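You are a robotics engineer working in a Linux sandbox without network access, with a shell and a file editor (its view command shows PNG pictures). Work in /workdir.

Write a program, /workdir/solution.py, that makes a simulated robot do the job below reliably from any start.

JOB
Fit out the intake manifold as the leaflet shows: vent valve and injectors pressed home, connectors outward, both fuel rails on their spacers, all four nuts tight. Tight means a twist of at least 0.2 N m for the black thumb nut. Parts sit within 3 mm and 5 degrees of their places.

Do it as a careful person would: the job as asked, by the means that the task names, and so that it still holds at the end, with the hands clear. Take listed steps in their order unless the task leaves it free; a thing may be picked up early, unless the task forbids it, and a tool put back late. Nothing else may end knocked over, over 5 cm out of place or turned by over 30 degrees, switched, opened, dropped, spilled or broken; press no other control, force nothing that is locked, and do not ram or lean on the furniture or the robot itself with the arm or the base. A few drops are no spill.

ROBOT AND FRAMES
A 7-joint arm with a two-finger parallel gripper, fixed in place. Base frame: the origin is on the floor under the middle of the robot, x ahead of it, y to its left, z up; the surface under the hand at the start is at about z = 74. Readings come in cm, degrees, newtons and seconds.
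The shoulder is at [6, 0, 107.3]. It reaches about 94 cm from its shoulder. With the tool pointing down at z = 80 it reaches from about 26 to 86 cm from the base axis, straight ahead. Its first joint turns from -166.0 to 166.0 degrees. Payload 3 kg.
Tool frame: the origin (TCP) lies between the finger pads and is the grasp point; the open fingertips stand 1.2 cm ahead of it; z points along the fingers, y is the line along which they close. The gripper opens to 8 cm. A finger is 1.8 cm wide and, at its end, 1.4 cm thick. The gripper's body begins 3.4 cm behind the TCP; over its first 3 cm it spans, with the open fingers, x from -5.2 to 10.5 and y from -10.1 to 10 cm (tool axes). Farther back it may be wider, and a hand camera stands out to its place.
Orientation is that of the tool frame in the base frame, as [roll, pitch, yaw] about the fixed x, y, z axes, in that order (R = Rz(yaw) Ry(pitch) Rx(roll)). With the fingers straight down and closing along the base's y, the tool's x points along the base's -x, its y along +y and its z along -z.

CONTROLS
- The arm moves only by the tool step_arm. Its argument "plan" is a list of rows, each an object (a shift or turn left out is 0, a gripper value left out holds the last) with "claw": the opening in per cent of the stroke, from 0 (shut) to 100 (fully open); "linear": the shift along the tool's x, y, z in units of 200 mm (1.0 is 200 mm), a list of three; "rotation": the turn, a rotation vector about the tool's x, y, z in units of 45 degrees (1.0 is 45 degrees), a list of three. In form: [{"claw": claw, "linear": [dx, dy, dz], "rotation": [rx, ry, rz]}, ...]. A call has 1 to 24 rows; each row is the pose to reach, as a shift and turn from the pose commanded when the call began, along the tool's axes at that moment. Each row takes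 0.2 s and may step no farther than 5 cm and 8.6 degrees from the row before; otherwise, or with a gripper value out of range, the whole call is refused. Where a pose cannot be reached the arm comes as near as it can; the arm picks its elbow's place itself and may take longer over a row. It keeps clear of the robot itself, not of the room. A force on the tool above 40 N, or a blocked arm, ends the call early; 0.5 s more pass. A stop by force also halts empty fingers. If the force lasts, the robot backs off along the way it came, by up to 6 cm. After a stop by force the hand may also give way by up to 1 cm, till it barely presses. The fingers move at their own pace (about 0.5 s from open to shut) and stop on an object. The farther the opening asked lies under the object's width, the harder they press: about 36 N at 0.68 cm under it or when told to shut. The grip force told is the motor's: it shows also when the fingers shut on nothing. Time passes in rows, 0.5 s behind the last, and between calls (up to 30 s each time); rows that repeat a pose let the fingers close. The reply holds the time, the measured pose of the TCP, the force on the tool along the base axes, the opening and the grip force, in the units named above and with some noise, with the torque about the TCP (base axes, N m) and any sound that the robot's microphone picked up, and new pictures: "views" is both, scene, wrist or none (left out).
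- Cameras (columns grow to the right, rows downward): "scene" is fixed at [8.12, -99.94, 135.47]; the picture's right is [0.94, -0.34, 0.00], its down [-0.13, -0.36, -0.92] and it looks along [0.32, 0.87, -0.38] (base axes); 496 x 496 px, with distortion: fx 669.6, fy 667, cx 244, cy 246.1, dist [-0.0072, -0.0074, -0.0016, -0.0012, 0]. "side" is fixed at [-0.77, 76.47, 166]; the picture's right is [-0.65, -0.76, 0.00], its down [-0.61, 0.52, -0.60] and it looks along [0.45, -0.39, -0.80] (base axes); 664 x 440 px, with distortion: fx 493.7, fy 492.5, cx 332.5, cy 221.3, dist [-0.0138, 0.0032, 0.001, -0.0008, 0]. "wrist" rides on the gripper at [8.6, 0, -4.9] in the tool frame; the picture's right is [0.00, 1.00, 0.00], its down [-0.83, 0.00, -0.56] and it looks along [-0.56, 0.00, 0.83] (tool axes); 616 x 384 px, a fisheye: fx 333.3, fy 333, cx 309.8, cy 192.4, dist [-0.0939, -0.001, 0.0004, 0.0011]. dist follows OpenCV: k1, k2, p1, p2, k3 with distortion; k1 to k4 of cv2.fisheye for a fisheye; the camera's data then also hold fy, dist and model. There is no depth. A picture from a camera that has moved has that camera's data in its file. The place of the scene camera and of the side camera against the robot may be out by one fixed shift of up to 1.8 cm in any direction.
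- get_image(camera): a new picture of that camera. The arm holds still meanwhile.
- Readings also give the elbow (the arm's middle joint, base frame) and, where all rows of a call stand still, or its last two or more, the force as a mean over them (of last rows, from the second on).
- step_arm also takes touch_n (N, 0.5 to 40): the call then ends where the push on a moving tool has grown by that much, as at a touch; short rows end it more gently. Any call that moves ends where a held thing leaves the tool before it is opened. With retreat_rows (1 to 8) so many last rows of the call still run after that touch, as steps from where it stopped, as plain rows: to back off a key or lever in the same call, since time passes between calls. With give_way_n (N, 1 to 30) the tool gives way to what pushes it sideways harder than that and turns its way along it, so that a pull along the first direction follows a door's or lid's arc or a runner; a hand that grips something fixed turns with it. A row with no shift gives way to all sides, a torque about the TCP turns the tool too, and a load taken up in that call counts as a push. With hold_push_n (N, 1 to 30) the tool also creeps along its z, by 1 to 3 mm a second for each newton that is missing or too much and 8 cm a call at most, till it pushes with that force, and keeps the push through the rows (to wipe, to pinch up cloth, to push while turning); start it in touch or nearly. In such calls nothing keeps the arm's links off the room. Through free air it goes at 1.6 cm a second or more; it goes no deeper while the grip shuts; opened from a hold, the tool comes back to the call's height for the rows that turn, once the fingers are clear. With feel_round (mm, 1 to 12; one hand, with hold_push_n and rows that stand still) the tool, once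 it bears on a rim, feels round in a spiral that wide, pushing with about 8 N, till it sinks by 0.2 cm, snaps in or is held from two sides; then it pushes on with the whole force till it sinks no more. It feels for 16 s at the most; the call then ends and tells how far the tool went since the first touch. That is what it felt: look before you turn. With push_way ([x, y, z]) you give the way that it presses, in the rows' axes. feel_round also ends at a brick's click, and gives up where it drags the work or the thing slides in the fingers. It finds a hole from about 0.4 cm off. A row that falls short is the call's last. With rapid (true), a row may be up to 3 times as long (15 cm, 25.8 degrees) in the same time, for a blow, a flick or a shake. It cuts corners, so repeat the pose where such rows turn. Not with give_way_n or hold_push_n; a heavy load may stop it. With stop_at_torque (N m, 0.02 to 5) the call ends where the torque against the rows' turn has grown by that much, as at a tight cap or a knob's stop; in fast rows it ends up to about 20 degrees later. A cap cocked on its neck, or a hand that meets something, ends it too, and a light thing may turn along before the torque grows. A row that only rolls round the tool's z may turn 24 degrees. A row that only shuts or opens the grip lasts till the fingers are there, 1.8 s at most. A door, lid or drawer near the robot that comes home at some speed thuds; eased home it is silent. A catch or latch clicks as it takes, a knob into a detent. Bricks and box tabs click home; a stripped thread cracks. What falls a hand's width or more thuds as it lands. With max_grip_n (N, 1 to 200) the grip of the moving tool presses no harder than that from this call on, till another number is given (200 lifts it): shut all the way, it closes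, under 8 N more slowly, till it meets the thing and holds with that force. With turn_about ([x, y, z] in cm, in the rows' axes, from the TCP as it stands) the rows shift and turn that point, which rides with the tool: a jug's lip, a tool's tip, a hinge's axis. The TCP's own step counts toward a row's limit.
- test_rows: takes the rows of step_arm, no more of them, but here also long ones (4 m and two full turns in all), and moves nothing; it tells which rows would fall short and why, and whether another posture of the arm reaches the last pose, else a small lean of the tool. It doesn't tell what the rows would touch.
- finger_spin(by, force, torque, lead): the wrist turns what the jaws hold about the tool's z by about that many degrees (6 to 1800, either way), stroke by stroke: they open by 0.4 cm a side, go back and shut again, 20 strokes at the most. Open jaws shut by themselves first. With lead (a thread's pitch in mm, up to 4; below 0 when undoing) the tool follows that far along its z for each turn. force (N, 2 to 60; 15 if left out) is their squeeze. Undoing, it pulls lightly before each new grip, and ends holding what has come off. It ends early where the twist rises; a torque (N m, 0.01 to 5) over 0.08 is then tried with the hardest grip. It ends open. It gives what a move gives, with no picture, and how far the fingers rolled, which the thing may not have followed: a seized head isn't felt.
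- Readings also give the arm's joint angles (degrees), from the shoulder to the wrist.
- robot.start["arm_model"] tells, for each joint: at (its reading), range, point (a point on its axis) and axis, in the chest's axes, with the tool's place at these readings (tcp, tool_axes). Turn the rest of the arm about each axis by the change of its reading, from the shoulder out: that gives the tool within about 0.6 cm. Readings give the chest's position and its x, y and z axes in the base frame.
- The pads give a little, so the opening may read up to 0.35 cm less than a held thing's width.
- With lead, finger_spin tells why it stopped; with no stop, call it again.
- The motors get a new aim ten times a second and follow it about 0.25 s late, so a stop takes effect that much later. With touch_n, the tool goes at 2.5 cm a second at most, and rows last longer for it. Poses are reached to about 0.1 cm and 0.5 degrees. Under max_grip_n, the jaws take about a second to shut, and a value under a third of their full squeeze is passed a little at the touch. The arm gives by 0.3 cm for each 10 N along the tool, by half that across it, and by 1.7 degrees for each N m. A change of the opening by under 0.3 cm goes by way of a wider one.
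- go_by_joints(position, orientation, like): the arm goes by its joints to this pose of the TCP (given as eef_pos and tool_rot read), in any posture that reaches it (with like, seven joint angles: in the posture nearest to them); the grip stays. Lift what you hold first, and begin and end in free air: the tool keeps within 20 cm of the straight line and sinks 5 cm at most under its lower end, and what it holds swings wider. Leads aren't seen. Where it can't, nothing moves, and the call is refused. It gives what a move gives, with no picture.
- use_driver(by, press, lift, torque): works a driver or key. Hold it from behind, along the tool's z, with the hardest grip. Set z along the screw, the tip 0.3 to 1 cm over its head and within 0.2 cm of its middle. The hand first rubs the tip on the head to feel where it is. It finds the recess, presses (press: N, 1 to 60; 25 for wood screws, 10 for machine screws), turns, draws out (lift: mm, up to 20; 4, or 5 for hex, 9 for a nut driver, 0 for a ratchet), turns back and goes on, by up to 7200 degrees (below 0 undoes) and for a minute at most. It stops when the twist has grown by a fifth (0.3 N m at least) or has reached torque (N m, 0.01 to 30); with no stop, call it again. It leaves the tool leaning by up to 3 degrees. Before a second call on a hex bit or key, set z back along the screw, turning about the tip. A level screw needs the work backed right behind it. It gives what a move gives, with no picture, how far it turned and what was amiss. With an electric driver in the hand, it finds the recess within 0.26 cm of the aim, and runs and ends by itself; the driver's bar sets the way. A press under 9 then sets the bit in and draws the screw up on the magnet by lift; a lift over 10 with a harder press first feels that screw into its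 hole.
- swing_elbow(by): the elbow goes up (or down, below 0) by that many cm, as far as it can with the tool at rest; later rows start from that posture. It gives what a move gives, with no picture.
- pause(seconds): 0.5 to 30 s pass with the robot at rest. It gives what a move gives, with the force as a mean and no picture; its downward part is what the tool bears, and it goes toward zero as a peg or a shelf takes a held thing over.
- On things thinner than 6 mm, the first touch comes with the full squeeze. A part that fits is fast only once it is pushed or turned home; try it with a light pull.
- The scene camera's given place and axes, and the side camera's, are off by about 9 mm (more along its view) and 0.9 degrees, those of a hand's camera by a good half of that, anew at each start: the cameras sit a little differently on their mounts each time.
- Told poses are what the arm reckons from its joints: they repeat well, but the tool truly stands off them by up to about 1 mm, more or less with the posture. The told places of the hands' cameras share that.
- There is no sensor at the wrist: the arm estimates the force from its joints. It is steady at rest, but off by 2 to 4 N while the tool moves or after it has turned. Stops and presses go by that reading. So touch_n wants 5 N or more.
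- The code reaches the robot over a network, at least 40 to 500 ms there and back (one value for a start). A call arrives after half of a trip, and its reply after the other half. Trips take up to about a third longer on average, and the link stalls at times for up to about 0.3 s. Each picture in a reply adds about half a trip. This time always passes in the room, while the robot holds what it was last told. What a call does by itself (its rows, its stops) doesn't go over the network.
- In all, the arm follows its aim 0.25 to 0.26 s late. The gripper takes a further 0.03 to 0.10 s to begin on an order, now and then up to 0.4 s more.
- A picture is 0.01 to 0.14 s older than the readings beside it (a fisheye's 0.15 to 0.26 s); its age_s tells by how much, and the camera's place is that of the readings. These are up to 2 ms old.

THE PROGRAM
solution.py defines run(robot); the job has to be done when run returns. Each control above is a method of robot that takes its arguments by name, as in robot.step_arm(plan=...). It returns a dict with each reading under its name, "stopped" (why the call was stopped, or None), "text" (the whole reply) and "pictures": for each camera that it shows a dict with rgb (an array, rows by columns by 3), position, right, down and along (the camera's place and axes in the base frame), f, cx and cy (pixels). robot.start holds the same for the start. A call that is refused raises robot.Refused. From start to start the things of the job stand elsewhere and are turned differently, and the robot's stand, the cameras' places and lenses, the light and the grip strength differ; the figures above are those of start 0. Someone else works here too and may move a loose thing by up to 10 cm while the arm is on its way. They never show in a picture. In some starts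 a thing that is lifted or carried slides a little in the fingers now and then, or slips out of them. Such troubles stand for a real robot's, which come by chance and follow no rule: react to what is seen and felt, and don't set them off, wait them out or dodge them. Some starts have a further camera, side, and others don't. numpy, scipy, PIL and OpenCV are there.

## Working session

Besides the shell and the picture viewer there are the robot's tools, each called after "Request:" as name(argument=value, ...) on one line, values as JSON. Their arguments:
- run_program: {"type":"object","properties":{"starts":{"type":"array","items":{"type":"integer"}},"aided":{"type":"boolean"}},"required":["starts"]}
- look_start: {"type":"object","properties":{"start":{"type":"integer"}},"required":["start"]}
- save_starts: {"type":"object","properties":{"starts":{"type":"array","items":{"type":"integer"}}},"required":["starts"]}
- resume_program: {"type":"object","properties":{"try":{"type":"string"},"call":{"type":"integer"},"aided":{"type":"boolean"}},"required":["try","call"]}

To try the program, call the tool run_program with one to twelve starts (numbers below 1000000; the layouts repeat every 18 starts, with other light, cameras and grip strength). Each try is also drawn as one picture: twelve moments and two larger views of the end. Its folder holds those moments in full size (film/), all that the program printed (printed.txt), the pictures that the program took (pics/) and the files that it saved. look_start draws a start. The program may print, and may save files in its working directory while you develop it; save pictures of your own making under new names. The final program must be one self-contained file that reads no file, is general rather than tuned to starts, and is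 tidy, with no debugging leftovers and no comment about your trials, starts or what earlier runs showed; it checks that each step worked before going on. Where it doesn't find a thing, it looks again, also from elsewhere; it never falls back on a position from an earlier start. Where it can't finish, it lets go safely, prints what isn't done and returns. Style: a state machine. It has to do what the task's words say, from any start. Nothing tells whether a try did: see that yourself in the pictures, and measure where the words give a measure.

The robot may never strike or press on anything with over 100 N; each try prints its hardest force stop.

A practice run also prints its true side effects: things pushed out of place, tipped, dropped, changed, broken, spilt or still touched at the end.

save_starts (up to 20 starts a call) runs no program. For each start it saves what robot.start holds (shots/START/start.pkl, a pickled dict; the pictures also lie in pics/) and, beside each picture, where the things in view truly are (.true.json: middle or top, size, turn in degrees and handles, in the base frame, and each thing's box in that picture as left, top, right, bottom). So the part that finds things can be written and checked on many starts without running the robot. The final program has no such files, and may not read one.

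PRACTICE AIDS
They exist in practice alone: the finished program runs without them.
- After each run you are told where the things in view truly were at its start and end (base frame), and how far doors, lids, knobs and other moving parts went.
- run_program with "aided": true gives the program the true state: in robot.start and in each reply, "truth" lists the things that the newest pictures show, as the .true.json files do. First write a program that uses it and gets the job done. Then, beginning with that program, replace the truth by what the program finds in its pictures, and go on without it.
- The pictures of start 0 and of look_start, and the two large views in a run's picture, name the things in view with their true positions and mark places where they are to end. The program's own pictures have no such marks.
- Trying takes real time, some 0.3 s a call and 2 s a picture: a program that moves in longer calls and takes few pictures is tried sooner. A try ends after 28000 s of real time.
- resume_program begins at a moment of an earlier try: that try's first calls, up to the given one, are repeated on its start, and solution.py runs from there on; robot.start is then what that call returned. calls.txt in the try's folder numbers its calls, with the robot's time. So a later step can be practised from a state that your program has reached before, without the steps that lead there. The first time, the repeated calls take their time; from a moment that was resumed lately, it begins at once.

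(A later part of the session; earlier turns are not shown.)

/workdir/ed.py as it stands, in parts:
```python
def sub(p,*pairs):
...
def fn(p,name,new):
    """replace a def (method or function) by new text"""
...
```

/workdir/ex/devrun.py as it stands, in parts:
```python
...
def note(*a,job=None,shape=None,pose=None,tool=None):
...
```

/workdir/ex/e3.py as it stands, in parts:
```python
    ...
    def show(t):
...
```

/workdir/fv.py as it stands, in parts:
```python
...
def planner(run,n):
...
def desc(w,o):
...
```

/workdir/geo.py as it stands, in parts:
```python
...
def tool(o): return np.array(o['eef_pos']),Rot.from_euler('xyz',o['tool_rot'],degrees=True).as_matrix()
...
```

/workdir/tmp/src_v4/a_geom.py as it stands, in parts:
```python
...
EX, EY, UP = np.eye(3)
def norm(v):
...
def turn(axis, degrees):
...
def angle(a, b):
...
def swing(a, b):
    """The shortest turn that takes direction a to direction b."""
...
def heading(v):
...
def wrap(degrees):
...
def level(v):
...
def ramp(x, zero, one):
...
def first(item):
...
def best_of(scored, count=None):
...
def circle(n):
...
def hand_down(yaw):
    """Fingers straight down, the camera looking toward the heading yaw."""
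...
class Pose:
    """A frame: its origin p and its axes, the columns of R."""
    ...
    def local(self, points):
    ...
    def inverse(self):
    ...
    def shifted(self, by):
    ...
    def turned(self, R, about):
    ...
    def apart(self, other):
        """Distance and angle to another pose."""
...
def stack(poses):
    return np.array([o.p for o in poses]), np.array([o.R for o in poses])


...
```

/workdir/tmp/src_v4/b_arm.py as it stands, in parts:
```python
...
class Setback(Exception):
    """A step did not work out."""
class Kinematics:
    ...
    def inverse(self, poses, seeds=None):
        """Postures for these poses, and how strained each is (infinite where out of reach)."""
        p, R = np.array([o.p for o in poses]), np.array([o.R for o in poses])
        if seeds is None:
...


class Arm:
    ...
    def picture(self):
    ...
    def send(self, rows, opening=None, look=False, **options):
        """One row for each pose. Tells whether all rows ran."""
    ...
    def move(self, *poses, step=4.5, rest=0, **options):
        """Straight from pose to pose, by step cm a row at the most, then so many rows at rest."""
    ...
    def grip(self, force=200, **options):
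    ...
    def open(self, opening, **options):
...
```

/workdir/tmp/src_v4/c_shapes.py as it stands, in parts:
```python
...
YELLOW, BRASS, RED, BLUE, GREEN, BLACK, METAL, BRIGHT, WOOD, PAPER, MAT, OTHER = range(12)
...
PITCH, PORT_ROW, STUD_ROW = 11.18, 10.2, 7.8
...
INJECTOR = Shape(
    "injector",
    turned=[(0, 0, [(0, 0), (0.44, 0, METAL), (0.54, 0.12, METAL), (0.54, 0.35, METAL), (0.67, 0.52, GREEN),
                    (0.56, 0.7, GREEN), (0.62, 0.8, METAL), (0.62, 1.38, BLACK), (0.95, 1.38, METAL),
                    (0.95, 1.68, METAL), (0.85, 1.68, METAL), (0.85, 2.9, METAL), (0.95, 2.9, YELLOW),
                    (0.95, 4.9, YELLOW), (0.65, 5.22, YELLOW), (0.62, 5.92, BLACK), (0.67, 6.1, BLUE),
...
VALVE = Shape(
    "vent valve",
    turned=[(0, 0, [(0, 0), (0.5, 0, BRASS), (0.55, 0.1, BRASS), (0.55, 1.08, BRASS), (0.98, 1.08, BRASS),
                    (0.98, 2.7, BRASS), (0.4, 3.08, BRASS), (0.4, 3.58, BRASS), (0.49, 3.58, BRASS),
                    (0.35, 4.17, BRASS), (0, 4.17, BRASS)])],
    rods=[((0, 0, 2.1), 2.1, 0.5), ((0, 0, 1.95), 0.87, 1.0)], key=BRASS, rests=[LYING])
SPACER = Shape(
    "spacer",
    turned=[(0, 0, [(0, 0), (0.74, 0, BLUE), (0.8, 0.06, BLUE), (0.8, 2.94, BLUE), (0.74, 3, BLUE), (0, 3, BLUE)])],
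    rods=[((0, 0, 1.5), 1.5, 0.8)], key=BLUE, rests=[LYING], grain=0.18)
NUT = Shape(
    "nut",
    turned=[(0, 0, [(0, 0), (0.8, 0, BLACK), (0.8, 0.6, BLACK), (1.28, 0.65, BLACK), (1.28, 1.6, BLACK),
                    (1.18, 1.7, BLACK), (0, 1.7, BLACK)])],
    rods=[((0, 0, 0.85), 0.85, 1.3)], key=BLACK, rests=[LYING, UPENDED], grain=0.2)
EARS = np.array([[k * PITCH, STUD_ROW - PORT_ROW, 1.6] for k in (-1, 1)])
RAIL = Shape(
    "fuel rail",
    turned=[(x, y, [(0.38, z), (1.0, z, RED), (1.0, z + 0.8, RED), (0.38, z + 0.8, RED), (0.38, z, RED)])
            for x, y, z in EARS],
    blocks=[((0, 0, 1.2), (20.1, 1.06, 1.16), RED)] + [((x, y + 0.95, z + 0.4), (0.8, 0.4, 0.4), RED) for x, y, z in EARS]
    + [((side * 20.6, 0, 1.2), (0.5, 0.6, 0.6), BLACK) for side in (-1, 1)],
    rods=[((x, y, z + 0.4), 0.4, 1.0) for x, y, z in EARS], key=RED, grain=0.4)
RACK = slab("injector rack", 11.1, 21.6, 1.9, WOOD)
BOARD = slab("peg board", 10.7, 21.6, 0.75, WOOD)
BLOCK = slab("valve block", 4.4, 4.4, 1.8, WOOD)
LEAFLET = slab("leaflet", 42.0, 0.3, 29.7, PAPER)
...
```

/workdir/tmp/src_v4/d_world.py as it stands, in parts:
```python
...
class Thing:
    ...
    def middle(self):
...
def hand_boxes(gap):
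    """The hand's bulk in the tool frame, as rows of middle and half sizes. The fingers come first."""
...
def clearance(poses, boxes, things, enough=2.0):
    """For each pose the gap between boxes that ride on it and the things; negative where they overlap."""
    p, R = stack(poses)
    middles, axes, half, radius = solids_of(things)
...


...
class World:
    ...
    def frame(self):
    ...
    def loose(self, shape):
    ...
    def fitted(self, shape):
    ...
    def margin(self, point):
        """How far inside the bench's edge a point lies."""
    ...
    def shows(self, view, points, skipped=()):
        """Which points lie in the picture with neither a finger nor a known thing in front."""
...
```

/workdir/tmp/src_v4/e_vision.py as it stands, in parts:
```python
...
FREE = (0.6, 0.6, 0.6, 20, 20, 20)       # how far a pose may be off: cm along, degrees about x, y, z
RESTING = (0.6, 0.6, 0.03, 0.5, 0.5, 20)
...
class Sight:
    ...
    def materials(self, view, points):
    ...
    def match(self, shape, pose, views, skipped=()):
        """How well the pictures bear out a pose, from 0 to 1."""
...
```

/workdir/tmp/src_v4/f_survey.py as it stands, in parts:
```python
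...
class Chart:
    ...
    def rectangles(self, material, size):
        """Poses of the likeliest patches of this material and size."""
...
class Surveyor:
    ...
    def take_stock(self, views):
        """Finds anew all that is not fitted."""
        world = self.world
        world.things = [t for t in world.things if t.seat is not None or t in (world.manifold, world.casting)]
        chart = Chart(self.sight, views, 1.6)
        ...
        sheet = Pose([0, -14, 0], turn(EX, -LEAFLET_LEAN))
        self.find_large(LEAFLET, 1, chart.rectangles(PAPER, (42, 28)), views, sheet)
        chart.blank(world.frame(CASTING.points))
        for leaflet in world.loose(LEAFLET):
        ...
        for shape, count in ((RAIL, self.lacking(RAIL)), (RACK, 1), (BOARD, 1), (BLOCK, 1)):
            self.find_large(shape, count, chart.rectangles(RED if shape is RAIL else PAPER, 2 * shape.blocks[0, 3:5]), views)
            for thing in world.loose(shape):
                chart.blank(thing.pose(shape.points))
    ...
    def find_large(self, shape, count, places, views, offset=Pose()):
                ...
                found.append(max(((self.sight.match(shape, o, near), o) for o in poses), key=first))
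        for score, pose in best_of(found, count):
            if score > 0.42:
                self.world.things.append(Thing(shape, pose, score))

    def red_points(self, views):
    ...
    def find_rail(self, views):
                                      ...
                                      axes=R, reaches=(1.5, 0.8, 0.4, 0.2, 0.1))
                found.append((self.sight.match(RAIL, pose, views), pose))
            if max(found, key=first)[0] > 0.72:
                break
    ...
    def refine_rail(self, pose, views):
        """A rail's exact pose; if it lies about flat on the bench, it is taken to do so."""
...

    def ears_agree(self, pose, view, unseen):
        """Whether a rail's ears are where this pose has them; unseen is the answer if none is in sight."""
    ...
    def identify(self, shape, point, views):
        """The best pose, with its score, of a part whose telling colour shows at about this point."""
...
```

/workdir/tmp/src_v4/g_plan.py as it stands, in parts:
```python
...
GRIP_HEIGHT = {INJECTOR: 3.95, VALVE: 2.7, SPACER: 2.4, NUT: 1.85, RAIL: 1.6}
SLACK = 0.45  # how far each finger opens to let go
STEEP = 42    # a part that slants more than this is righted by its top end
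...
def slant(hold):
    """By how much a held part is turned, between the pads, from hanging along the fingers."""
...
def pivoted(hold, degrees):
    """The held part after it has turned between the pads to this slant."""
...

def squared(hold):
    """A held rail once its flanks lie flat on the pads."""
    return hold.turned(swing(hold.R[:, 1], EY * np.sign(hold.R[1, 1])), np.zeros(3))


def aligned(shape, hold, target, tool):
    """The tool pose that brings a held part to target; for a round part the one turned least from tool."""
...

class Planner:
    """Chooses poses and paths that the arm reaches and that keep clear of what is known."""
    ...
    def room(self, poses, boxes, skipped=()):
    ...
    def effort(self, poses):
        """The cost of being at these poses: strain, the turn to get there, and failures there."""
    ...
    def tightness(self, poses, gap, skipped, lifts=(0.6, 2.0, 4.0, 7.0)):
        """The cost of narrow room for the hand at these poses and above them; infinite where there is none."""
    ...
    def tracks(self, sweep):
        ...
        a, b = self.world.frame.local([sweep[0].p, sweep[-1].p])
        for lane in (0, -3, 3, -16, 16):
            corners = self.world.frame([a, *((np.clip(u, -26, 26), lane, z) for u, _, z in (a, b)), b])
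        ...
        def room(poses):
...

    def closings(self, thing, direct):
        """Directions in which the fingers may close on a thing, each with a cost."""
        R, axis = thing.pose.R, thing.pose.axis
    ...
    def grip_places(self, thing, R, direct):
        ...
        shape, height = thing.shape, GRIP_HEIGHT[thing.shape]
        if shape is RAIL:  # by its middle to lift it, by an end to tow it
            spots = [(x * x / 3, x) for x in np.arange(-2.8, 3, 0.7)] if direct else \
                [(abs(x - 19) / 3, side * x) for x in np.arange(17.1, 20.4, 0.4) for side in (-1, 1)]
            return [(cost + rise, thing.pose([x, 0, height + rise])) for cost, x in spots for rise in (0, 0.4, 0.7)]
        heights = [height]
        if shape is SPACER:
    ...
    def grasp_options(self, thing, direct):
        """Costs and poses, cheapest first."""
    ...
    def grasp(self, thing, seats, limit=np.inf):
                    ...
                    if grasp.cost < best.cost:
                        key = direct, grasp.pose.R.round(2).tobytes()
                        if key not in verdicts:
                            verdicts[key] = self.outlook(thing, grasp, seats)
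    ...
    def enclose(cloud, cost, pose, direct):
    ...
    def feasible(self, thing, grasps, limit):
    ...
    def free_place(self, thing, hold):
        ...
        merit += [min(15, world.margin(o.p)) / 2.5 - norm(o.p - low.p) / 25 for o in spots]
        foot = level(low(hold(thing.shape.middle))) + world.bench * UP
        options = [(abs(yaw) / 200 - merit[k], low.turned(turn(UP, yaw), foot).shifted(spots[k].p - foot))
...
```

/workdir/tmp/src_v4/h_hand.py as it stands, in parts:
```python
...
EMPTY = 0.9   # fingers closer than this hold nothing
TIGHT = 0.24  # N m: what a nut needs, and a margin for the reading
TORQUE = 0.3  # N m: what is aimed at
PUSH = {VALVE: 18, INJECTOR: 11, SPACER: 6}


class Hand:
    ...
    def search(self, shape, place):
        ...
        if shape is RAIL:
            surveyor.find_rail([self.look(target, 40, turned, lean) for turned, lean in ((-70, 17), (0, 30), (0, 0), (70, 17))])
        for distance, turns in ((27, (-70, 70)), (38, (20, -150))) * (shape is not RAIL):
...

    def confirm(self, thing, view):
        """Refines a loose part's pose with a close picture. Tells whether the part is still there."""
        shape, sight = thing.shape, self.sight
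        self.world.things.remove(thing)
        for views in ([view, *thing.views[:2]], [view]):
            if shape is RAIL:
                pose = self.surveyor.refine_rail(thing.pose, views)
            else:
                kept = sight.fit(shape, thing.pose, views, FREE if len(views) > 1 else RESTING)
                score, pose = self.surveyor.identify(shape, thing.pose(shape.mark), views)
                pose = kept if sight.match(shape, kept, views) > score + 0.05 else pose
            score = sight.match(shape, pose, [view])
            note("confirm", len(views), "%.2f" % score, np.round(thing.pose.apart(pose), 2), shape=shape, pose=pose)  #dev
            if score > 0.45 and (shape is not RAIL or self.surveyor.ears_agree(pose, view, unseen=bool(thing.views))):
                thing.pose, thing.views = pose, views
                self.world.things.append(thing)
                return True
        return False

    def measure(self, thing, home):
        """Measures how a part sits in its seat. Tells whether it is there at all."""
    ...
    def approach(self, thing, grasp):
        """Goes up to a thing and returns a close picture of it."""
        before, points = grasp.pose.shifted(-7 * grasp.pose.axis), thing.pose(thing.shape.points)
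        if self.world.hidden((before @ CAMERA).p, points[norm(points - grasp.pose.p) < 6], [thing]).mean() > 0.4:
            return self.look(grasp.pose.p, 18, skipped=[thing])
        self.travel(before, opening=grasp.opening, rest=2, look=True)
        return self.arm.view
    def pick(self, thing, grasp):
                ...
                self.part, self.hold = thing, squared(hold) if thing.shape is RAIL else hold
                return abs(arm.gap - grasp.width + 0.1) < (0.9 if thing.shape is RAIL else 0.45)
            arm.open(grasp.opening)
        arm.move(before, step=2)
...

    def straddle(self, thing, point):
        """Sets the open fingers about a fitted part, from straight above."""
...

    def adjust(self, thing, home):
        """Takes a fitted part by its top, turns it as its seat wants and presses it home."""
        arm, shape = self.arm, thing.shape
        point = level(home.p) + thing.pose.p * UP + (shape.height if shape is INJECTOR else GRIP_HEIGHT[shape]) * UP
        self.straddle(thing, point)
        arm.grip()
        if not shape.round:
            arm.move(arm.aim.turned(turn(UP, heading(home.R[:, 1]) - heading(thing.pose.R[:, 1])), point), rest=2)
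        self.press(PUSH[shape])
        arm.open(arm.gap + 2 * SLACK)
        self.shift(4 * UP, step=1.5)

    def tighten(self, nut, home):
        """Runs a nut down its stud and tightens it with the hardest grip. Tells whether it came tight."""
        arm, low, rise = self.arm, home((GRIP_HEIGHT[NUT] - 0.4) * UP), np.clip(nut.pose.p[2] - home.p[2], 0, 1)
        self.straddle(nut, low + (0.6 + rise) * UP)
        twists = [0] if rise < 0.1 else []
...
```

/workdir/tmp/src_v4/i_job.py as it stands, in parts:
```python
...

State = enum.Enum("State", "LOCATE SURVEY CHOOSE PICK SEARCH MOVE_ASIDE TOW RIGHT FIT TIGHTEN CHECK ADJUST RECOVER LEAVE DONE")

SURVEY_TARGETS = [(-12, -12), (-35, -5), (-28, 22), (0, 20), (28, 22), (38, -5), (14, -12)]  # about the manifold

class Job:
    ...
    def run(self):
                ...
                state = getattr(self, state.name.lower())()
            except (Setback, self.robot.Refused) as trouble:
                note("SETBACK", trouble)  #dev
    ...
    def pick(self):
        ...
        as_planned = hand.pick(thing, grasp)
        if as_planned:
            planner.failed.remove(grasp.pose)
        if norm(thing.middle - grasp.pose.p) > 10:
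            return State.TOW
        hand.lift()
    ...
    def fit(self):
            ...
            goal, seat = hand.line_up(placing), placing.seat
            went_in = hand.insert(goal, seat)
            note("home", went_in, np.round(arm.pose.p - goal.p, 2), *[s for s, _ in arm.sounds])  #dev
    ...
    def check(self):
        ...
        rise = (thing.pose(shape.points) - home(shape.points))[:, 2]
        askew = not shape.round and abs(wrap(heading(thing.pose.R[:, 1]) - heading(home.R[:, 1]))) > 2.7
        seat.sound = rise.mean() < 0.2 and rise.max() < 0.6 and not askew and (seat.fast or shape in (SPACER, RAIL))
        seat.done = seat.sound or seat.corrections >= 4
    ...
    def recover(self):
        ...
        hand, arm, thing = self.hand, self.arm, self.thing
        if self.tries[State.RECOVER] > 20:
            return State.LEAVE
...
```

```bash
cd /workdir && cat > tmp/p1.py <<'EOF'
from ed import *
# --- rail laying
fn('h_hand.py','insert','''
    def feel_in(self):
        self.arm.move(self.arm.aim, rest=3, hold_push_n=8, feel_round=4, push_way=(-self.arm.aim.R[2]).tolist())
        note("felt")  #dev
        self.expect()

    def insert(self, goal, seat):
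        """Lowers the part into its bore or onto its stud, feeling for the way if need be. Tells whether it went in."""
        def height():
            return arm.pose.p[2] - goal.p[2]

        arm, shape, sounds = self.arm, seat.shape, len(self.arm.sounds)
        ran = arm.move(goal.shifted((seat.depth - (0.7 if shape is NUT else 0.95)) * UP), step=0.15, rest=1, touch_n=5)
        self.expect()
        if not ran and height() > seat.depth - 0.6:
            self.feel_in()
        if shape in (VALVE, INJECTOR):
            self.press(PUSH[shape])
            return len(arm.sounds) > sounds or height() < 0.1
        if shape is SPACER:
            arm.move(arm.aim.shifted((goal.p[2] + 0.1 - arm.aim.p[2]) * UP), step=0.3, rest=1, touch_n=8)
        return height() < (1.2 if shape is NUT else 3.5)

    def thread(self, home, radius):
        """Lowers a rail in circles onto the tips of its studs. Tells whether both have found its ears."""
        arm, rail, goal = self.arm, self.part, home @ self.hold.inverse()
        self.expect(arm.move(goal.shifted(2.8 * UP), step=0.3, rest=2))
        goal = goal.shifted((arm.aim.p - arm.pose.p) * UP)
        rows = [goal.turned(turn(UP, 3.5 * radius * np.sin(0.63 * k)), goal.p).shifted(radius * turn(UP, 52 * k)[0] + z * UP)
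                for k, z in enumerate(np.linspace(2.25, 1.8, 21))]
        arm.send(rows + [goal.shifted(1.8 * UP)] * 3, look=True, touch_n=18)
        self.expect()
        self.see_hold(10)
        note("circled", np.round(home.local(rail.pose(EARS)) - EARS, 2).tolist())  #dev
        flat = Pose(level(rail.pose.p) + (home.p[2] + 1.7) * UP, turn(UP, heading(rail.pose.R[:, 0])))
        arm.move(flat @ self.hold.inverse(), step=0.1, rest=3, look=True, touch_n=18)
        self.expect()
        self.see_hold(10)
        note("levelled", np.round(home.local(rail.pose(EARS)) - EARS, 2).tolist(), arm.force)  #dev
        if (rail.pose(EARS) - home(EARS))[:, 2].max() < 2.05:
            return True
        self.shift(1.6 * UP, step=0.3)
        return False

    def lay(self, goal):
        """Lays a rail on its spacers. It would jam on one stud alone, so it is threaded on both first."""
        def height():
            return self.part.middle[2] - home(RAIL.middle)[2]

        home = goal @ self.hold
        if not any(self.thread(home, radius) for radius in (0.2, 0.25, 0.45, 0.65)):
            return False
        self.arm.move(self.arm.aim.shifted((0.1 - height()) * UP), step=0.15, rest=1, touch_n=8)
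        self.expect()
        if height() > 0.5:
            self.feel_in()
        return height() < 0.5
''')
sub('i_job.py','went_in = hand.insert(goal, seat)','went_in = hand.lay(goal) if thing.shape is RAIL else hand.insert(goal, seat)',
 'except (Setback, self.robot.Refused) as trouble:','except (Setback, self.robot.Refused, *MISCOUNTS) as trouble:',
 'SURVEY_TARGETS = [','MISCOUNTS = (ArithmeticError, LookupError, ValueError, cv2.error)  # what a picture with too little in it may lead to\nSURVEY_TARGETS = [',
 'self.tries[State.RECOVER] > 20','self.tries[State.RECOVER] > 12',
 '''        askew = not shape.round and abs(wrap(heading(thing.pose.R[:, 1]) - heading(home.R[:, 1]))) > 2.7
''','''        askew = not shape.round and angle(level(thing.pose.R[:, 1]), home.R[:, 1]) > 2.7 + 0.35 * seat.corrections
''')
# --- ears before a rail is picked
fn('h_hand.py','confirm','''
    def confirm(self, thing, view):
        """Refines a loose part's pose with a close picture. Tells whether the part is still there."""
        shape, sight = thing.shape, self.sight
        self.world.things.remove(thing)
        for views in [[view, *thing.views[:2]]] + [[view]] * (shape is not RAIL):
            if shape is RAIL:
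                pose = self.surveyor.refine_rail(thing.pose, views)
            else:
                kept = sight.fit(shape, thing.pose, views, FREE if len(views) > 1 else RESTING)
                score, pose = self.surveyor.identify(shape, thing.pose(shape.mark), views)
                pose = kept if sight.match(shape, kept, views) > score + 0.05 else pose
            score = sight.match(shape, pose, [view])
            note("confirm", len(views), "%.2f" % score, np.round(thing.pose.apart(pose), 2), shape=shape, pose=pose)  #dev
            if score > 0.45 and (shape is not RAIL or self.surveyor.ears_seen(pose, views) > 0.75):
                thing.pose, thing.views = pose, views
                self.world.things.append(thing)
                return True
        return False
''')
sub('h_hand.py','''        before, points = grasp.pose.shifted(-7 * grasp.pose.axis), thing.pose(thing.shape.points)
''','''        before, points = grasp.pose.shifted(-7 * grasp.pose.axis), thing.pose(thing.shape.points)
        if thing.shape is RAIL:
            thing.views = [self.look(ear, 21, skipped=[thing]) for ear in thing.pose(EARS)]
''')
# --- adjusting
fn('h_hand.py','straddle','''
    def straddle(self, thing, point, preferred=()):
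        """Sets the open fingers about a fitted part: at a preferred pose, or else straight down at point."""
        opening = 2 * thing.shape.radius + 1.3
        goal = self.planner.straddling(point, preferred, opening, [thing] + [self.world.manifold] * (thing.shape is not INJECTOR))
        self.travel(goal.shifted(2.5 * UP), opening=opening, rest=1)
        self.expect(self.arm.move(goal, step=0.5, rest=1, touch_n=7))
''')
fn('h_hand.py','adjust','''
    def adjust(self, thing, home):
        """Takes a fitted part from above, turns it as its seat wants and presses it home."""
        arm, shape = self.arm, thing.shape
        upright = Pose(level(home.p) + thing.pose.p * UP, turn(UP, heading(thing.pose.R[:, 0])))
        stiff = shape is INJECTOR and thing.seat.fast  # then it turns only by its connector
        self.straddle(thing, upright((shape.height if shape is INJECTOR else GRIP_HEIGHT[shape]) * UP),
                      [upright @ pose for pose in CONNECTOR_GRIPS if stiff])
        arm.grip()
        if not shape.round:
            arm.move(arm.aim.turned(home.R @ upright.R.T, home.p), rest=2)
            arm.move(arm.aim.shifted(level(arm.pose.p - arm.aim.p)), rest=2)
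        self.press(PUSH[shape])
        arm.open(arm.gap + 2 * SLACK)
        self.shift(4 * UP, step=1.5)
''')
sub('h_hand.py','PUSH = {VALVE: 18, INJECTOR: 11, SPACER: 6}\n','''PUSH = {VALVE: 18, INJECTOR: 11, SPACER: 6}
CONNECTOR_GRIPS = [Pose([0, 1.8, 4.3], turn(EX, pitch) @ hand_down(yaw)) for pitch in (0, -15) for yaw in (-90, 90)]
''')
fn('g_plan.py','coaxial','''
    def straddling(self, point, preferred, gap, skipped):
        """The best of the preferred poses and those with the fingers straight down at this point."""
        poses = [*preferred, *(Pose(point, self.world.frame.R @ hand_down(yaw)) for yaw in range(0, 360, 15))]
        costs = self.effort(poses) + self.tightness(poses, gap, skipped) - 8 * (np.arange(len(poses)) < len(preferred))
        if not np.isfinite(costs.min()):
            raise Setback("no room above a fitted part")
        return poses[costs.argmin()]
''')
# --- lanes, free places
sub('g_plan.py','for lane in (0, -3, 3, -16, 16):','for lane in (0, -3, 3, -16, 16, a[1], b[1]):',
'''        foot = level(low(hold''','''        merit -= [3 * any(norm(level(o.p - failed.p)) < 12 for failed in self.failed[-4:]) for o in spots]
        foot = level(low(hold''')
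# --- survey keeps what stands still
sub('f_survey.py','''        """Finds anew all that is not fitted."""
        world = self.world
''','''        """Finds anew all that is not fitted. The leaflet and the holders count as unmoved if they do not show."""
        world, standing = self.world, {shape: self.world.loose(shape) for shape in (LEAFLET, RACK, BOARD, BLOCK)}
''','''        self.find_large(LEAFLET, 1, chart.rectangles(PAPER, (42, 28)), views, sheet)
''','''        world.things += self.find_large(LEAFLET, 1, chart.rectangles(PAPER, (42, 28)), views, sheet) or standing[LEAFLET]
''','''            self.find_large(shape, count, chart.rectangles(RED if shape is RAIL else PAPER, 2 * shape.blocks[0, 3:5]), views)
''','''            places = chart.rectangles(RED if shape is RAIL else PAPER, 2 * shape.blocks[0, 3:5])
            world.things += self.find_large(shape, count, places, views) or standing.get(shape, [])
''','''        for score, pose in best_of(found, count):
            if score > 0.42:
                self.world.things.append(Thing(shape, pose, score))
''','''        return [Thing(shape, pose, score) for score, pose in best_of(found, count) if score > 0.42]
''')
EOF
python3 tmp/p1.py 2>&1 || PYTHONPATH=. python3 tmp/p1.py; python3 ls.py 016_start6 | tail -22 | cut -c1-260; python3 ls.py 016_start10 | tail -8 | cut -c1-300; cat t11.py
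```

```text
324 inj .67[-44.2 9.9 .9] t90 c8.4 p0 MOVE_ASIDE SEARCH
336 inj .68[-44. 10. .9] t90 c8.3 p0 MOVE_ASIDE SEARCH
348 inj .68[-43.9 10. .9] t90 c8.3 p0 MOVE_ASIDE SEARCH
360 inj .69[-44.1 9.9 .9] t90 c8.3 p0 MOVE_ASIDE SEARCH
372 inj .68[-43.9 10. .9] t90 c8.4 p0 MOVE_ASIDE SEARCH
384 inj .68[-44.1 10. .9] t90 c8.4 p0 MOVE_ASIDE SEARCH
396 inj .70[-44.1 9.8 .9] t90 c8.3 p0 MOVE_ASIDE SEARCH
408 inj .72[-44.2 9.8 .9] t90 c8.4 p0 MOVE_ASIDE SEARCH
420 inj .69[-44.1 10. .9] t90 c8.3 p0 MOVE_ASIDE SEARCH
432 inj .68[-44.2 9.8 .9] t90 c8.3 p0 MOVE_ASIDE SEARCH
444 inj .70[-44.3 9.6 .9] t90 c8.3 p0 MOVE_ASIDE SEARCH
456 inj .68[-44.1 9.9 .9] t90 c8.3 p0 MOVE_ASIDE SEARCH
468 inj .68[-43.9 10.1 .9] t90 c8.3 p0 MOVE_ASIDE SEARCH
480 inj .70[-44. 10.1 .9] t90 c8.3 p0 MOVE_ASIDE SEARCH
492 inj .69[-44. 9.8 .9] t90 c8.3 p0 MOVE_ASIDE SEARCH
504 inj .70[-44.2 9.8 .9] t90 c8.3 p0 MOVE_ASIDE SEARCH
516 inj .67[-44. 10.1 .9] t90 c8.3 p0 MOVE_ASIDE SEARCH
528 inj .68[-44.1 9.7 .9] t90 c8.3 p0 MOVE_ASIDE SEARCH
540 inj .70[-44.2 9.7 .9] t90 c8.3 p0 MOVE_ASIDE SEARCH
552 inj .68[-44. 10. .9] t90 c8.3 p0 MOVE_ASIDE SEARCH
564 inj .69[-44.1 9.8 .9] t90 c8.4 p0 MOVE_ASIDE SEARCH
576 inj .68[-44.2 9.6 .9] t90 c8.3 p0 MOVE_ASIDE SEARCH LEAVE
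331 inj .52[-28.4 33.2 .9] t91 c11.8 p-29 MOVE_ASIDE SEARCH
344 inj .65[-43.9 8.7 .9] t90 c2.0 p0r1 H.75/-18 >c0.4 H.82/-18 felt [.07 .09 -.22] snap C.75 [.04 -.08 -.1] [-.7 -.1 -.] y-90.0/90
369 spa .86[21.3 2.9 1.5] t0 c2.9 p19 >c0.3 H.90/-20 [-.02 -.05 .07] C.88 [.03 .08 -.16] [1.1 .3 .] y-18.0/90
384 spa .87[8.1 -17.2 1.5] t0 c0.0 p0 >c0.0 H.88/-0 [-. -.04 .08] C.88 [.05 .06 -.19] [2.9 -1.6 .1] y-89.0/90
399 spa .80[32.7 -10.7 2.2] t1 c0.0 p0 >c0.0 H.89/0 felt [.03 -.07 .12] C.81 [.01 -. -.14] [.1 .8 -20.1] y-37.0/-110
414 spa .69[50.7 . 1.5] t0 c2.7 p39 H.77/-34 >c1.0 H.85/-34 [-.02 -.01 .08] C.87 [-.02 -.12 -.15] [-1.7 -.8 -.1] y-173.0/-90 C.83 [-.07 -.09 -.18] [-1.5 .6 .1] y-173.0/-90 C.69 [-.04 -.01 -.07] [-.1 -.1 -2.3] y88.0/-92 C.71 [-.07 -.07 -.08] [-.7 .3 1.7] y92.0/-88 C.80 [.04 -. -.18] [-.7 . .1] y-37.0
499 rai .76/1[27.9 20.3 1.2] t0 c2.7 p-9r14 >c0.1 | SETBACK the fuel rail slipped out SEARCH C.78 [-.01 -.01 -.13] [-.1 -.3 .3] y91.0/-90 C.80 [.05 .01 -.18] [-.8 -.1 .] y-37.0/-90 C.72 [-.05 -.04 -.08] [-.6 -.1 2.4] y92.0/-88 C.89 [-.06 .02 .01] [-.3 .2 .2] C.85 [.06 .08 -.16] [2.9 -1.5 .1] y-89.0/
538 rai .80/1[-30.3 19.4 1.2] t0 c0.1 p0 >c0.0 H.70/-0 [.05 -.05 .1] C.85 [.06 -.02 -.12] [.6 . .] y-90.0/90 SURVEY SURVEY SURVEY LEAVE
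from fv import *
run=sys.argv[1]
for n in map(int,sys.argv[2:]):
    w,si,m,steps=state(run,n); print(n,[(t.shape.name[:9],w.frame.local(t.middle).round(1).tolist()) for t in w.things[2:] if t.seat is None])
    print(' mat',w.frame.local(np.c_[w.mat,np.zeros(len(w.mat))])[:,:2].round(0).tolist()[::3])
```

```bash
cd /workdir && diff -rq src tmp/src_v4; grep -c "def thread" src/h_hand.py; cat > tmp/q1.py <<'EOF'
from fv import *
w,si,arm,pl,steps=planner('016_start6',336)
seats=[s for s in steps[1] if not s.done]; print([s.pose.p for s in seats], w.frame.p, heading(w.frame.R[:,0]), [w.frame(s.pose.p) for s in seats])
t=w.loose(INJECTOR)[0]
for yaw in (0,90,180,270):
    base=Pose([0,0,3.95],hand_down(yaw)).inverse()
    if yaw in (0,180): base=Pose([0,0.84,3.95],hand_down(yaw)).inverse()
    print(yaw,[(d,round(float(pl.placing(t,pivoted(base,d),seats).cost),1)) for d in range(-50,51,10)])
EOF
PYTHONPATH=. python3 tmp/q1.py; python3 ls.py 016_start6 | head -14 | cut -c1-200
```

```text
Files src/f_survey.py and tmp/src_v4/f_survey.py differ
Files src/g_plan.py and tmp/src_v4/g_plan.py differ
Files src/h_hand.py and tmp/src_v4/h_hand.py differ
Files src/i_job.py and tmp/src_v4/i_job.py differ
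1
 LOCATE SURVEY
13 inj .71[-13.3 -14.9 .9] t90 c10.2 p-9 MOVE_ASIDE SEARCH
27 spa .85[3.3 14.1 1.5] t0 c8.3 p9 MOVE_ASIDE SEARCH
40 val .83[30.4 -11.5 2.1] t1 c0.6 p9 >c0.1 H.90/-9 felt [-.03 .04 -.07] snap C.88 [-.07 .07 .06] [-.5 -.4 -.3]
62 inj .74[-22.8 -8.1 1.5] t59 c4.4 p19r8 H.77/-11 >c0.2 H.81/-9 felt [-.09 -.01 .] snap C.70 [-.07 .09 -.07] [.4 -. 3.3] y93.0/-87 ADJUST C.69 [-.03 .06 -.04] [.3 -.2 .5] y90.0/-90
102 inj .68[-26.1 7.7 2.9] t26 c1.7 p19 H.78/-12 >c0.8 H.78/-12 [-.08 .03 .04] snap C.69 [-.02 .05 -.06] [-.1 -.4 1.9] y92.0/-88
126 inj .69[-14.7 -20.6 .9] t90 c3.0 p9 H.83/22 H.81/-1 >c0.9 H.83/-1 felt [-.01 .17 -.28] snap C.69 [-.07 .03 -.05] [. .2 -.7] y90.0/-91
159 inj .64[-33.7 -16.7 .9] t90 c2.5 p0r-4 H.78/-21 >c1.3 H.78/-20 [.02 -.08 .07] snap C.69 [-.04 .02 -.01] [.8 .8 -3.7] y-93.0/86 ADJUST C.70 [-.09 .05 -.08] [.5 1.2 -.9] y-89.0/89
198 inj .69[-42.3 13.8 .9] t90 c2.6 p0 H.77/-18 >c1.9 H.81/-19 [.04 .01 -.01] snap C.70 [-.01 . .01] [.5 .5 -1.] y89.0/-91
225 inj .63[-43.3 5.5 .9] t90 c3.0 p0 H.85/22 >c2.5 H.81/22 [.01 -.21 -.16] snap C.65 [.07 -.03 -.06] [-.1 -.4 2.1] y-88.0/92
250 inj .67[-44.2 -5.9 .9] t90 c4.9 p0r5 H.85/22 >c3.5 H.83/22 [. .1 -.17] snap C.67 [-. -.04 -.09] [. .5 -1.7] y-91.0/88
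275 inj .67[-5.6 16.1 .9] t90 c11.5 p9 MOVE_ASIDE SEARCH
288 inj .69[-43.6 10. .9] t90 c8.4 p0 MOVE_ASIDE SEARCH
300 inj .69[-44.2 9.7 .9] t90 c8.3 p0 MOVE_ASIDE SEARCHTraceback (most recent call last):
  File "/workdir/tmp/q1.py", line 1, in <module>
    from fv import *
  File "/workdir/fv.py", line 1, in <module>
    from dv import *
  File "/workdir/dv.py", line 2, in <module>
    import sys,glob,pickle,types,os,cv2,numpy as np
ModuleNotFoundError: No module named 'cv2'
```

```bash
cd /workdir && echo $PYTHONPATH; python3 tmp/q1.py
```

```text
[array([  5.59, -10.2 ,   5.  ])] [40.93 13.98 73.98] -90.0102343987865 [array([30.73,  8.39, 78.98])]
0 [(-50, 5.2), (-40, 1.8), (-30, 2.1), (-20, 2.8), (-10, inf), (0, inf), (10, inf), (20, inf), (30, inf), (40, inf), (50, inf)]
90 [(-50, inf), (-40, 4.7), (-30, 2.7), (-20, inf), (-10, inf), (0, inf), (10, inf), (20, inf), (30, inf), (40, inf), (50, inf)]
180 [(-50, inf), (-40, inf), (-30, inf), (-20, inf), (-10, inf), (0, inf), (10, inf), (20, inf), (30, inf), (40, inf), (50, inf)]
270 [(-50, inf), (-40, inf), (-30, inf), (-20, inf), (-10, inf), (0, inf), (10, inf), (20, inf), (30, inf), (40, inf), (50, inf)]
```

```bash
cd /workdir && cat > tmp/p2.py <<'EOF'
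from ed import *
fn('g_plan.py','righting','''
    def righting(self, thing, hold, seats):
        """The cost of fitting a held part, and the slant to which it has to be turned next, if any."""
        options, now = [(self.placing(thing, hold, seats).cost, None)], slant(hold)
        cocked = thing.shape is INJECTOR and 0.5 < abs(hold.R[1, 1]) < 0.972  # it would roll off its connector's edge
        if thing.shape in (INJECTOR, VALVE, SPACER) and options[0][0] > 1.2:
            if STEEP <= abs(now) < 118:
                aim = np.sign(now) * (18 if thing.shape is INJECTOR else 28)
                options.append((self.righting(thing, pivoted(hold, aim), seats)[0] + 1, aim))
            for aim in (0, -12, 12, -28, 28, -37, 37) if abs(now) < STEEP and not cocked else ():
                strokes = np.ceil(abs(aim - now) / 35)
                if abs(aim - now) > 7 and min(options, key=first)[0] > strokes + 2 * (abs(aim) > 12):
                    options.append((self.placing(thing, pivoted(hold, aim), seats).cost + strokes, now + (aim - now) / strokes))
        return min(options, key=first)
''')
EOF
python3 tmp/p2.py; cat > tmp/q1.py <<'EOF'
from fv import *
import time
w,si,arm,pl,steps=planner('016_start6',336)
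seats=[s for s in steps[1] if not s.done]
t=w.loose(INJECTOR)[0]
t0=time.time(); g=pl.grasp(t,seats); print(g.cost,g.direct,desc(w,g.pose),time.time()-t0)
hold=g.pose.inverse()@t.pose; arm.gap=3.5
for k in range(5):
    c,d=pl.righting(t,hold,seats); print(slant(hold),c,d)
    if d is None: break
    p=pl.stroke(t,hold,d); print('  ',desc(w,p[0]),desc(w,p[-1])); hold=pivoted(hold,d)
print(desc(w,pl.placing(t,hold,seats).pose))
EOF
python3 tmp/q1.py; python3 t11.py 016_start10 499 520 600; python3 ls.py 016_start10 499:515 v | cut -c1-170
```

```text
3.748831052379687 True [-44.6  10.3   1.5] h153 p0 r0 1.4152023792266846
89.7773420114768 5.0130012222286515 18.0
   [21.3 -2.7 11.3] h179 p0 r0 [21.3 -2.7  6.7] h179 p0 r0
18.000000000071783 4.0130012222286515 -9.499999999964107
   [24.   0.9 11.5] h0 p17 r0 [21.2  0.9 12.2] h0 p17 r0
-9.499999999936607 3.016176112186128 -37.0
   [24.1  0.9 11.5] h0 p44 r0 [21.3  0.9 12.2] h0 p44 r0
-36.999999999972495 2.016176112186128 None
[  5.7 -11.1   9.4] h-170 p36 r0
499 [('leaflet', [-0.8, 33.2, 13.0]), ('fuel rail', [28.2, 20.3, 1.2]), ('fuel rail', [-30.4, 19.5, 1.2]), ('injector ', [-31.5, -2.0, 0.9]), ('peg board', [30.6, -2.0, 0.4]), ('valve blo', [40.9, -2.0, 0.9]), ('pegs', [30.6, -2.0, 1.4]), ('nut', [21.7, -18.3, 0.8]), ('nut', [26.0, 12.3, 0.8]), ('nut', [43.2, -8.4, 0.9]), ('nut', [39.0, 10.1, 0.8])]
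 mat [[58.0, -21.0], [58.0, 44.0], [-52.0, 46.0], [-59.0, 43.0], [-33.0, -21.0]]
520 [('leaflet', [-0.8, 33.2, 13.0]), ('fuel rail', [-30.4, 19.5, 1.2]), ('injector ', [-31.5, -2.0, 0.9]), ('peg board', [30.6, -2.0, 0.4]), ('valve blo', [40.9, -2.0, 0.9]), ('pegs', [30.6, -2.0, 1.4]), ('nut', [21.7, -18.3, 0.8]), ('nut', [26.0, 12.3, 0.8]), ('nut', [43.2, -8.4, 0.9]), ('nut', [39.0, 10.1, 0.8]), ('fuel rail', [28.1, 22.8, 1.2])]
 mat [[58.0, -21.0], [58.0, 44.0], [-52.0, 46.0], [-59.0, 43.0], [-33.0, -21.0]]
600 [('leaflet', [-0.8, 33.1, 13.0]), ('fuel rail', [28.1, 22.8, 1.2]), ('injector ', [-31.5, -2.0, 0.9]), ('peg board', [30.6, -2.0, 0.4]), ('valve blo', [40.9, -2.0, 0.9]), ('pegs', [30.6, -2.0, 1.4]), ('nut', [21.7, -18.3, 0.8]), ('nut', [26.0, 12.4, 0.8]), ('nut', [39.1, 10.1, 0.8]), ('nut', [43.3, -8.4, 0.8])]
 mat [[59.0, -21.0], [52.0, 46.0], [-59.0, -16.0], [-56.0, -21.0]]

  #499 11P p=[71.46 -4.49 92.58] F=[.0 1.2 1.0] gap=7.99/0
check .75 [-.03 -. -.13] [-.5 -. 2.3] at [-16.8 11.1 8.2] t1 TRUE [.11 -.03 -.02] t0 y94.0/-88
== CHOOSE injector t=1183
== PICK fuel rail t=1183
  #500 18P p=[73.24 -47.28 83.08] F=[-4.8 5.9 2.5] gap=3.81/0
confirm 1 .76 [.25 .07] at [27.9 20.3 1.2] t0 TRUE [-.26 -.03 .12] t0 y-90.0/90
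grasp c2.7 w2.3/3.8 True [27.2 19. 2.3] h0 p-9 r14
  #501 4 p=[73.31 -47.04 83.06] F=[-5.6 4.8 3.7] gap=3.81/0
  #502 15 {touch_n: 7} p=[75.06 -48.24 76.44] F=[1.6 .5 .7] gap=3.81/0
  #503 1 {max_grip_n: 200} p=[75.07 -48.32 76.75] F=[-1.6 -.4 4.8] gap=2.19/28
  #504 4 p=[75.07 -48.18 79.32] F=[1.0 -1.1 -4.8] gap=2.19/28
== RIGHT fuel rail t=1202
== FIT fuel rail t=1202
placing c0.1 [. -10.2 10.4] [-.6 -10.3 13.1] h0 p-10 r0
  #505 24 p=[68.23 -47.85 91.38] F=[.6 -.3 2.8] gap=0.00/22 row 9: the held thing left the tool; the commanded pose is
SETBACK the fuel rail slipped out
== RECOVER fuel rail t=1206
  #506 1 p=[68.36 -47.9 91.32] F=[-.4 -.6 1.4] gap=1.00/0
  #507 4 p=[67.06 -46.87 96.62] F=[1.3 -2.6 -.2] gap=1.00/0
== SEARCH fuel rail t=1209
  #508 9P p=[74.35 -33.89 103.66] F=[-1.0 -.3 .2] gap=7.99/0
  #509 14P p=[60.45 -41.35 105.21] F=[2.3 -2.4 -1.6] gap=7.99/0
  #510 5P p=[60.45 -41.35 105.21] F=[2.5 -2.5 -1.6] gap=7.99/0
  #511 14P p=[57.01 -56.67 103.49] F=[6.4 -3.2 -3.0] gap=7.99/0
== CHOOSE fuel rail t=1221
== CHECK injector t=1221
  #512 13P p=[63.7 -35.6 92.65] F=[5.8 -1.8 -1.4] gap=7.99/0
  #513 8P p=[67.71 -38.12 93.39] F=[4.9 -3.3 -.5] gap=7.99/0
check .78 [-.01 -.01 -.13] [-.1 -.3 .3] at [16.7 11. 8.2] t0 TRUE [.04 -.07 -.06] t0 y91.0/-90
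== CHOOSE injector t=1227
== CHECK spacer t=1227
  #514 8P p=[60.38 -30.18 94.85] F=[3.3 -2.9 -1.3] gap=7.99/0
  #515 9P p=[66.13 -33.46 95.33] F=[3.3 -3.6 -1.1] gap=7.99/0
check .80 [.05 .01 -.18] [-.8 -.1 .] at [11.2 7.8 10.3] t1 TRUE [.11 .01 -.09] t0 y-37.0/-90
== CHOOSE spacer t=1232
== CHECK injector t=1232
```

```bash
cd /workdir && cat > tmp/p3.py <<'EOF'
from ed import *
sub('c_shapes.py','''for x, y, z in EARS], key=RED, grain=0.4)''','''for x, y, z in EARS], key=RED, grain=0.4,
    rests=[turn(EX, roll) for roll in (90, 180, 270)])''')
fn('g_plan.py','squared','''
def squared(hold):
    """A held rail once its faces lie flat on the pads."""
    k = abs(hold.R[1]).argmax()
    return hold.turned(swing(hold.R[:, k], EY * np.sign(hold.R[1, k])), np.zeros(3))
''')
sub('g_plan.py','''        if thing.shape is RAIL:
            ways = [(abs(yaw) / 8, R @ turn(UP, yaw) @ turn(EX, roll) @ EY)
                    for roll in range(-20, 21, 5) for yaw in ((0,) if direct else (0, -4, 4))]
''','''        if self.by_ear(thing, direct):
            ways = [(abs(yaw) / 12, turn(UP, yaw) @ R[:, 0]) for yaw in (0, -12, 12)]
        elif thing.shape is RAIL:
            ways = [(0, R @ turn(EX, face + roll) @ EY) for roll in range(-20, 21, 5) for face in ((0,) if direct else (0, 45, 90, 135))]
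''','''        if shape is RAIL:  # by its middle to lift it, by an end to tow it
            spots = [(x * x / 3, x) for x in np.arange(-2.8, 3, 0.7)] if direct else \\
                [(abs(x - 19) / 3, side * x) for x in np.arange(17.1, 20.4, 0.4) for side in (-1, 1)]
            return [(cost + rise, thing.pose([x, 0, height + rise])) for cost, x in spots for rise in (0, 0.4, 0.7)]
''','''        if self.by_ear(thing, direct):
            return [(out + rise, thing.pose(ear + [0, -out, 0.4]) + rise * UP) for ear in EARS for out in (0.1, 0.45) for rise in np.arange(0, 1.3, 0.2)]
        if shape is RAIL:
            return [(x * x / 3 + rise, thing.pose(shape.core + x * EX) + (0.4 + rise) * UP) for x in np.arange(-2.8, 3, 0.7) for rise in (0, 0.4, 0.7)]
''','''    def closings(self, thing, direct):
''','''    def by_ear(self, thing, direct):
        """A rail on the bench that cannot be fitted from where it lies is rolled or dragged by an ear."""
        return thing.shape is RAIL and not direct and thing.middle[2] < self.world.bench + 4.5

    def closings(self, thing, direct):
''','''                        key = direct, grasp.pose.R.round(2).tobytes()
''','''                        key = direct, grasp.pose.R.round(2).tobytes(), round(thing.pose.local(grasp.pose.p)[0] / PITCH)
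''','''        if thing.shape is RAIL:
            return grasp.direct and''','''        if self.by_ear(thing, grasp.direct):
            return self.shoving(thing, grasp.pose)[0]
        if thing.shape is RAIL:
            return grasp.direct and''')
fn('g_plan.py','towing','''
    def shoving(self, rail, tool):
        """The cost and the tool's path for rolling a rail upright by its ear, or for dragging it into easy reach."""
        def passable(motions):
            poses = [(motion @ tool).shifted(0.3 * UP) for motion in motions]
            good = np.isfinite(self.effort(poses)) & (self.room(poses, hand_boxes(3), [rail]) > 0.1)
            return poses[:np.r_[good, False].argmin()]

        roll = np.degrees(np.arctan2(rail.pose.R[2, 1], rail.pose.R[2, 2]))
        if abs(roll) > 45:
            edge = rail.pose([RAIL.blocks[0, 4], 0, RAIL.height * (abs(roll) > 135)])
            path = passable([Pose().turned(turn(rail.pose.R[:, 0], degrees), edge) for degrees in range(0, 81, 5)])
            return (17 - len(path)) / 2 if len(path) > 12 else np.inf, path
        others, options = self.world.others(rail), [(np.inf, [])]
        least = clearance([rail.pose], RAIL.boxes, others, 0.5)[0] - 0.15
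        for way in circle(12) @ rail.pose.R.T:
            motions = trailing(tool.p, rail.pose(-16 * np.sign(rail.pose.local(tool.p)) * EX), level(way), 26)
            path, places = passable(motions), [motion @ rail.pose for motion in motions]
            good = (clearance(places, RAIL.boxes, others) > least) & [self.world.margin(o.p) > min(8, self.world.margin(rail.pose.p) - 0.5) for o in places]
            count = min(len(path), np.r_[good, False].argmin())
            for yaw in (0, 180) * int(count > 2):
                grips = [o @ Pose(GRIP_HEIGHT[RAIL] * UP, hand_down(yaw)) for o in places[:count]]
                costs = np.minimum(3, self.effort(grips)) + 4 - 2 * clearance(grips, hand_boxes(4), others) + np.arange(count) / 15
                costs += np.maximum(0, abs(norm(level(stack(grips)[0] - self.chain.shoulder)) - 55) - 17) / 5
                options += [(costs[k], path[:k + 1]) for k in range(2, count)]
        return min(options, key=first)
''')
sub('g_plan.py','''class Planner:''','''def trailing(head, tail, step, count):
    """The motions of a long thing whose head is drawn on, step by step, while its tail trails."""
    motions = [Pose()]
    for _ in range(count):
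        at, behind = motions[-1]([head, tail])
        motions.append(motions[-1].turned(turn(UP, heading(at + step - behind) - heading(at - behind)), at).shifted(step))
    return motions


class Planner:''')
sub('h_hand.py','''                return abs(arm.gap - grasp.width + 0.1) < (0.9 if thing.shape is RAIL else 0.45)
''','''                return abs(arm.gap - RAIL_WIDTH) < 0.12 if thing.shape is RAIL else abs(arm.gap - grasp.width + 0.1) < 0.45
''','''TIGHT = 0.24''','''RAIL_WIDTH = 2.19
TIGHT = 0.24''','''((-70, 17), (0, 30), (0, 0), (70, 17))''','''((-70, 17), (0, 40), (0, 0), (70, 17))''')
sub('i_job.py','MOVE_ASIDE TOW RIGHT','MOVE_ASIDE SHOVE RIGHT','return State.TOW','return State.SHOVE',
'''        if as_planned:
            planner.failed.remove(grasp.pose)
        if norm(thing.middle - grasp.pose.p) > 10:
''','''        if as_planned:
            planner.failed.remove(grasp.pose)
        if planner.by_ear(thing, grasp.direct):
''')
fn('i_job.py','tow','''
    def shove(self):
        self.arm.move(*self.planner.shoving(self.thing, self.arm.aim)[1], step=0.51, rest=2, touch_n=15)
        self.hand.release()
        return State.SEARCH
''')
fn('f_survey.py','ears_agree','''
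    def ears_seen(self, pose, views):
        """How much of a rail's ears is red where this pose has them, in the picture that agrees least."""
        shares = []
        for view, ear in itertools.product(views, EARS):
            points = pose(ear + 0.5 * UP + 0.72 * circle(16))
            points = points[self.world.shows(view, points)]
            if len(points) > 8 and norm(view.pose.p - points[0]) < 50:
                shares.append(np.mean(self.sight.materials(view, points)[:, RED] > 0.3))
        return min(shares, default=1)
''')
sub('f_survey.py','''                found.append((self.sight.match(RAIL, pose, views), pose))
''','''                found.append((self.sight.match(RAIL, pose, views) - 0.25 * ramp(self.ears_seen(pose, views), 0.9, 0.3), pose))
''')
EOF
python3 tmp/p3.py; cat > tmp/q2.py <<'EOF'
from fv import *
import time
w,si,arm,pl,steps=planner('016_start10',600)
seats=[s for s in steps[3] if not s.done]
t=w.loose(RAIL)[0]; p0=t.pose
for roll in (0,-90,180):
  t.pose=p0@Pose(R=turn(EX,roll)); t.pose=t.pose.shifted((w.bench-t.pose(RAIL.points)[:,2].min())*UP)
  print('roll',roll)
  for k in range(4):
    t0=time.time(); g=pl.grasp(t,seats)
    if not g: print('none'); break
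    print('  %.1f'%g.cost,g.direct,desc(w,g.pose),'%.1f'%g.width,g.opening,'%.1fs'%(time.time()-t0))
    if g.direct: break
    c,path=pl.shoving(t,g.pose); print('     ->',desc(w,path[-1]))
    t.pose=path[-1]@g.pose.inverse()@t.pose
    r=np.degrees(np.arctan2(t.pose.R[2,1],t.pose.R[2,2])); t.pose=t.pose@Pose(R=turn(EX,round(r/90)*90-r)); t.pose=t.pose.shifted((w.bench-t.pose(RAIL.points)[:,2].min())*UP)
    print('     rail',w.frame.local(t.pose.p),heading(w.frame.R.T@t.pose.R[:,0]),round(r))
EOF
python3 tmp/q2.py
```

```text
roll 0
none
roll -90Traceback (most recent call last):
  File "/workdir/tmp/q2.py", line 10, in <module>
    t0=time.time(); g=pl.grasp(t,seats)
                      ~~~~~~~~^^^^^^^^^
  File "/workdir/src/g_plan.py", line 235, in grasp
    options = self.grasp_options(thing, direct) if direct or best.cost > CARRY else []
              ~~~~~~~~~~~~~~~~~~^^^^^^^^^^^^^^^
  File "/workdir/src/g_plan.py", line 227, in grasp_options
    floors = lowest([pose for _, pose in options], hand_boxes(2))
  File "/workdir/src/d_world.py", line 80, in lowest
    return p[:, 2] + (R[:, 2] @ boxes[:, :3].T - abs(R[:, 2]) @ boxes[:, 3:6].T).min(1)
           ~^^^^^^
IndexError: too many indices for array: array is 1-dimensional, but 2 were indexed
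```

```bash
cd /workdir && python3 - <<'EOF'
from ed import *
sub('a_geom.py','return np.array([o.p for o in poses]), np.array([o.R for o in poses])','return np.reshape([o.p for o in poses], (-1, 3)), np.reshape([o.R for o in poses], (-1, 3, 3))')
sub('b_arm.py','p, R = np.array([o.p for o in poses]), np.array([o.R for o in poses])','p, R = stack(poses)')
EOF
cat > tmp/q3.py <<'EOF'
from fv import *
w,si,arm,pl,steps=planner('016_start10',600)
t=w.loose(RAIL)[0]; print(w.frame.local(t.pose(EARS)),norm(level(t.pose(EARS)-pl.chain.shoulder)))
o=pl.grasp_options(t,False); print(len(o))
cloud = t.pose(np.r_[t.shape.points, t.shape.skin[:, :3]])
b=[g for g in (pl.enclose(cloud,*x,False) for x in o) if g]; print(len(b))
f=pl.feasible(t,b,np.inf); print(len(f))
for g in f[:5]: print(g.cost,desc(w,g.pose),pl.shoving(t,g.pose)[0])
for g in b[:300:20]: print(g.cost,desc(w,g.pose),pl.room([g.pose],hand_boxes(3),[t]),pl.effort([g.pose]),pl.chain.inverse([g.pose])[1])
EOF
python3 tmp/q3.py; python3 tmp/q2.py
```

```text
[[39.24 23.97  1.59]
 [16.88 24.13  1.59]] [95.42 83.28]
1608
0
0
roll 0
none
roll -90
none
roll 180
none
```

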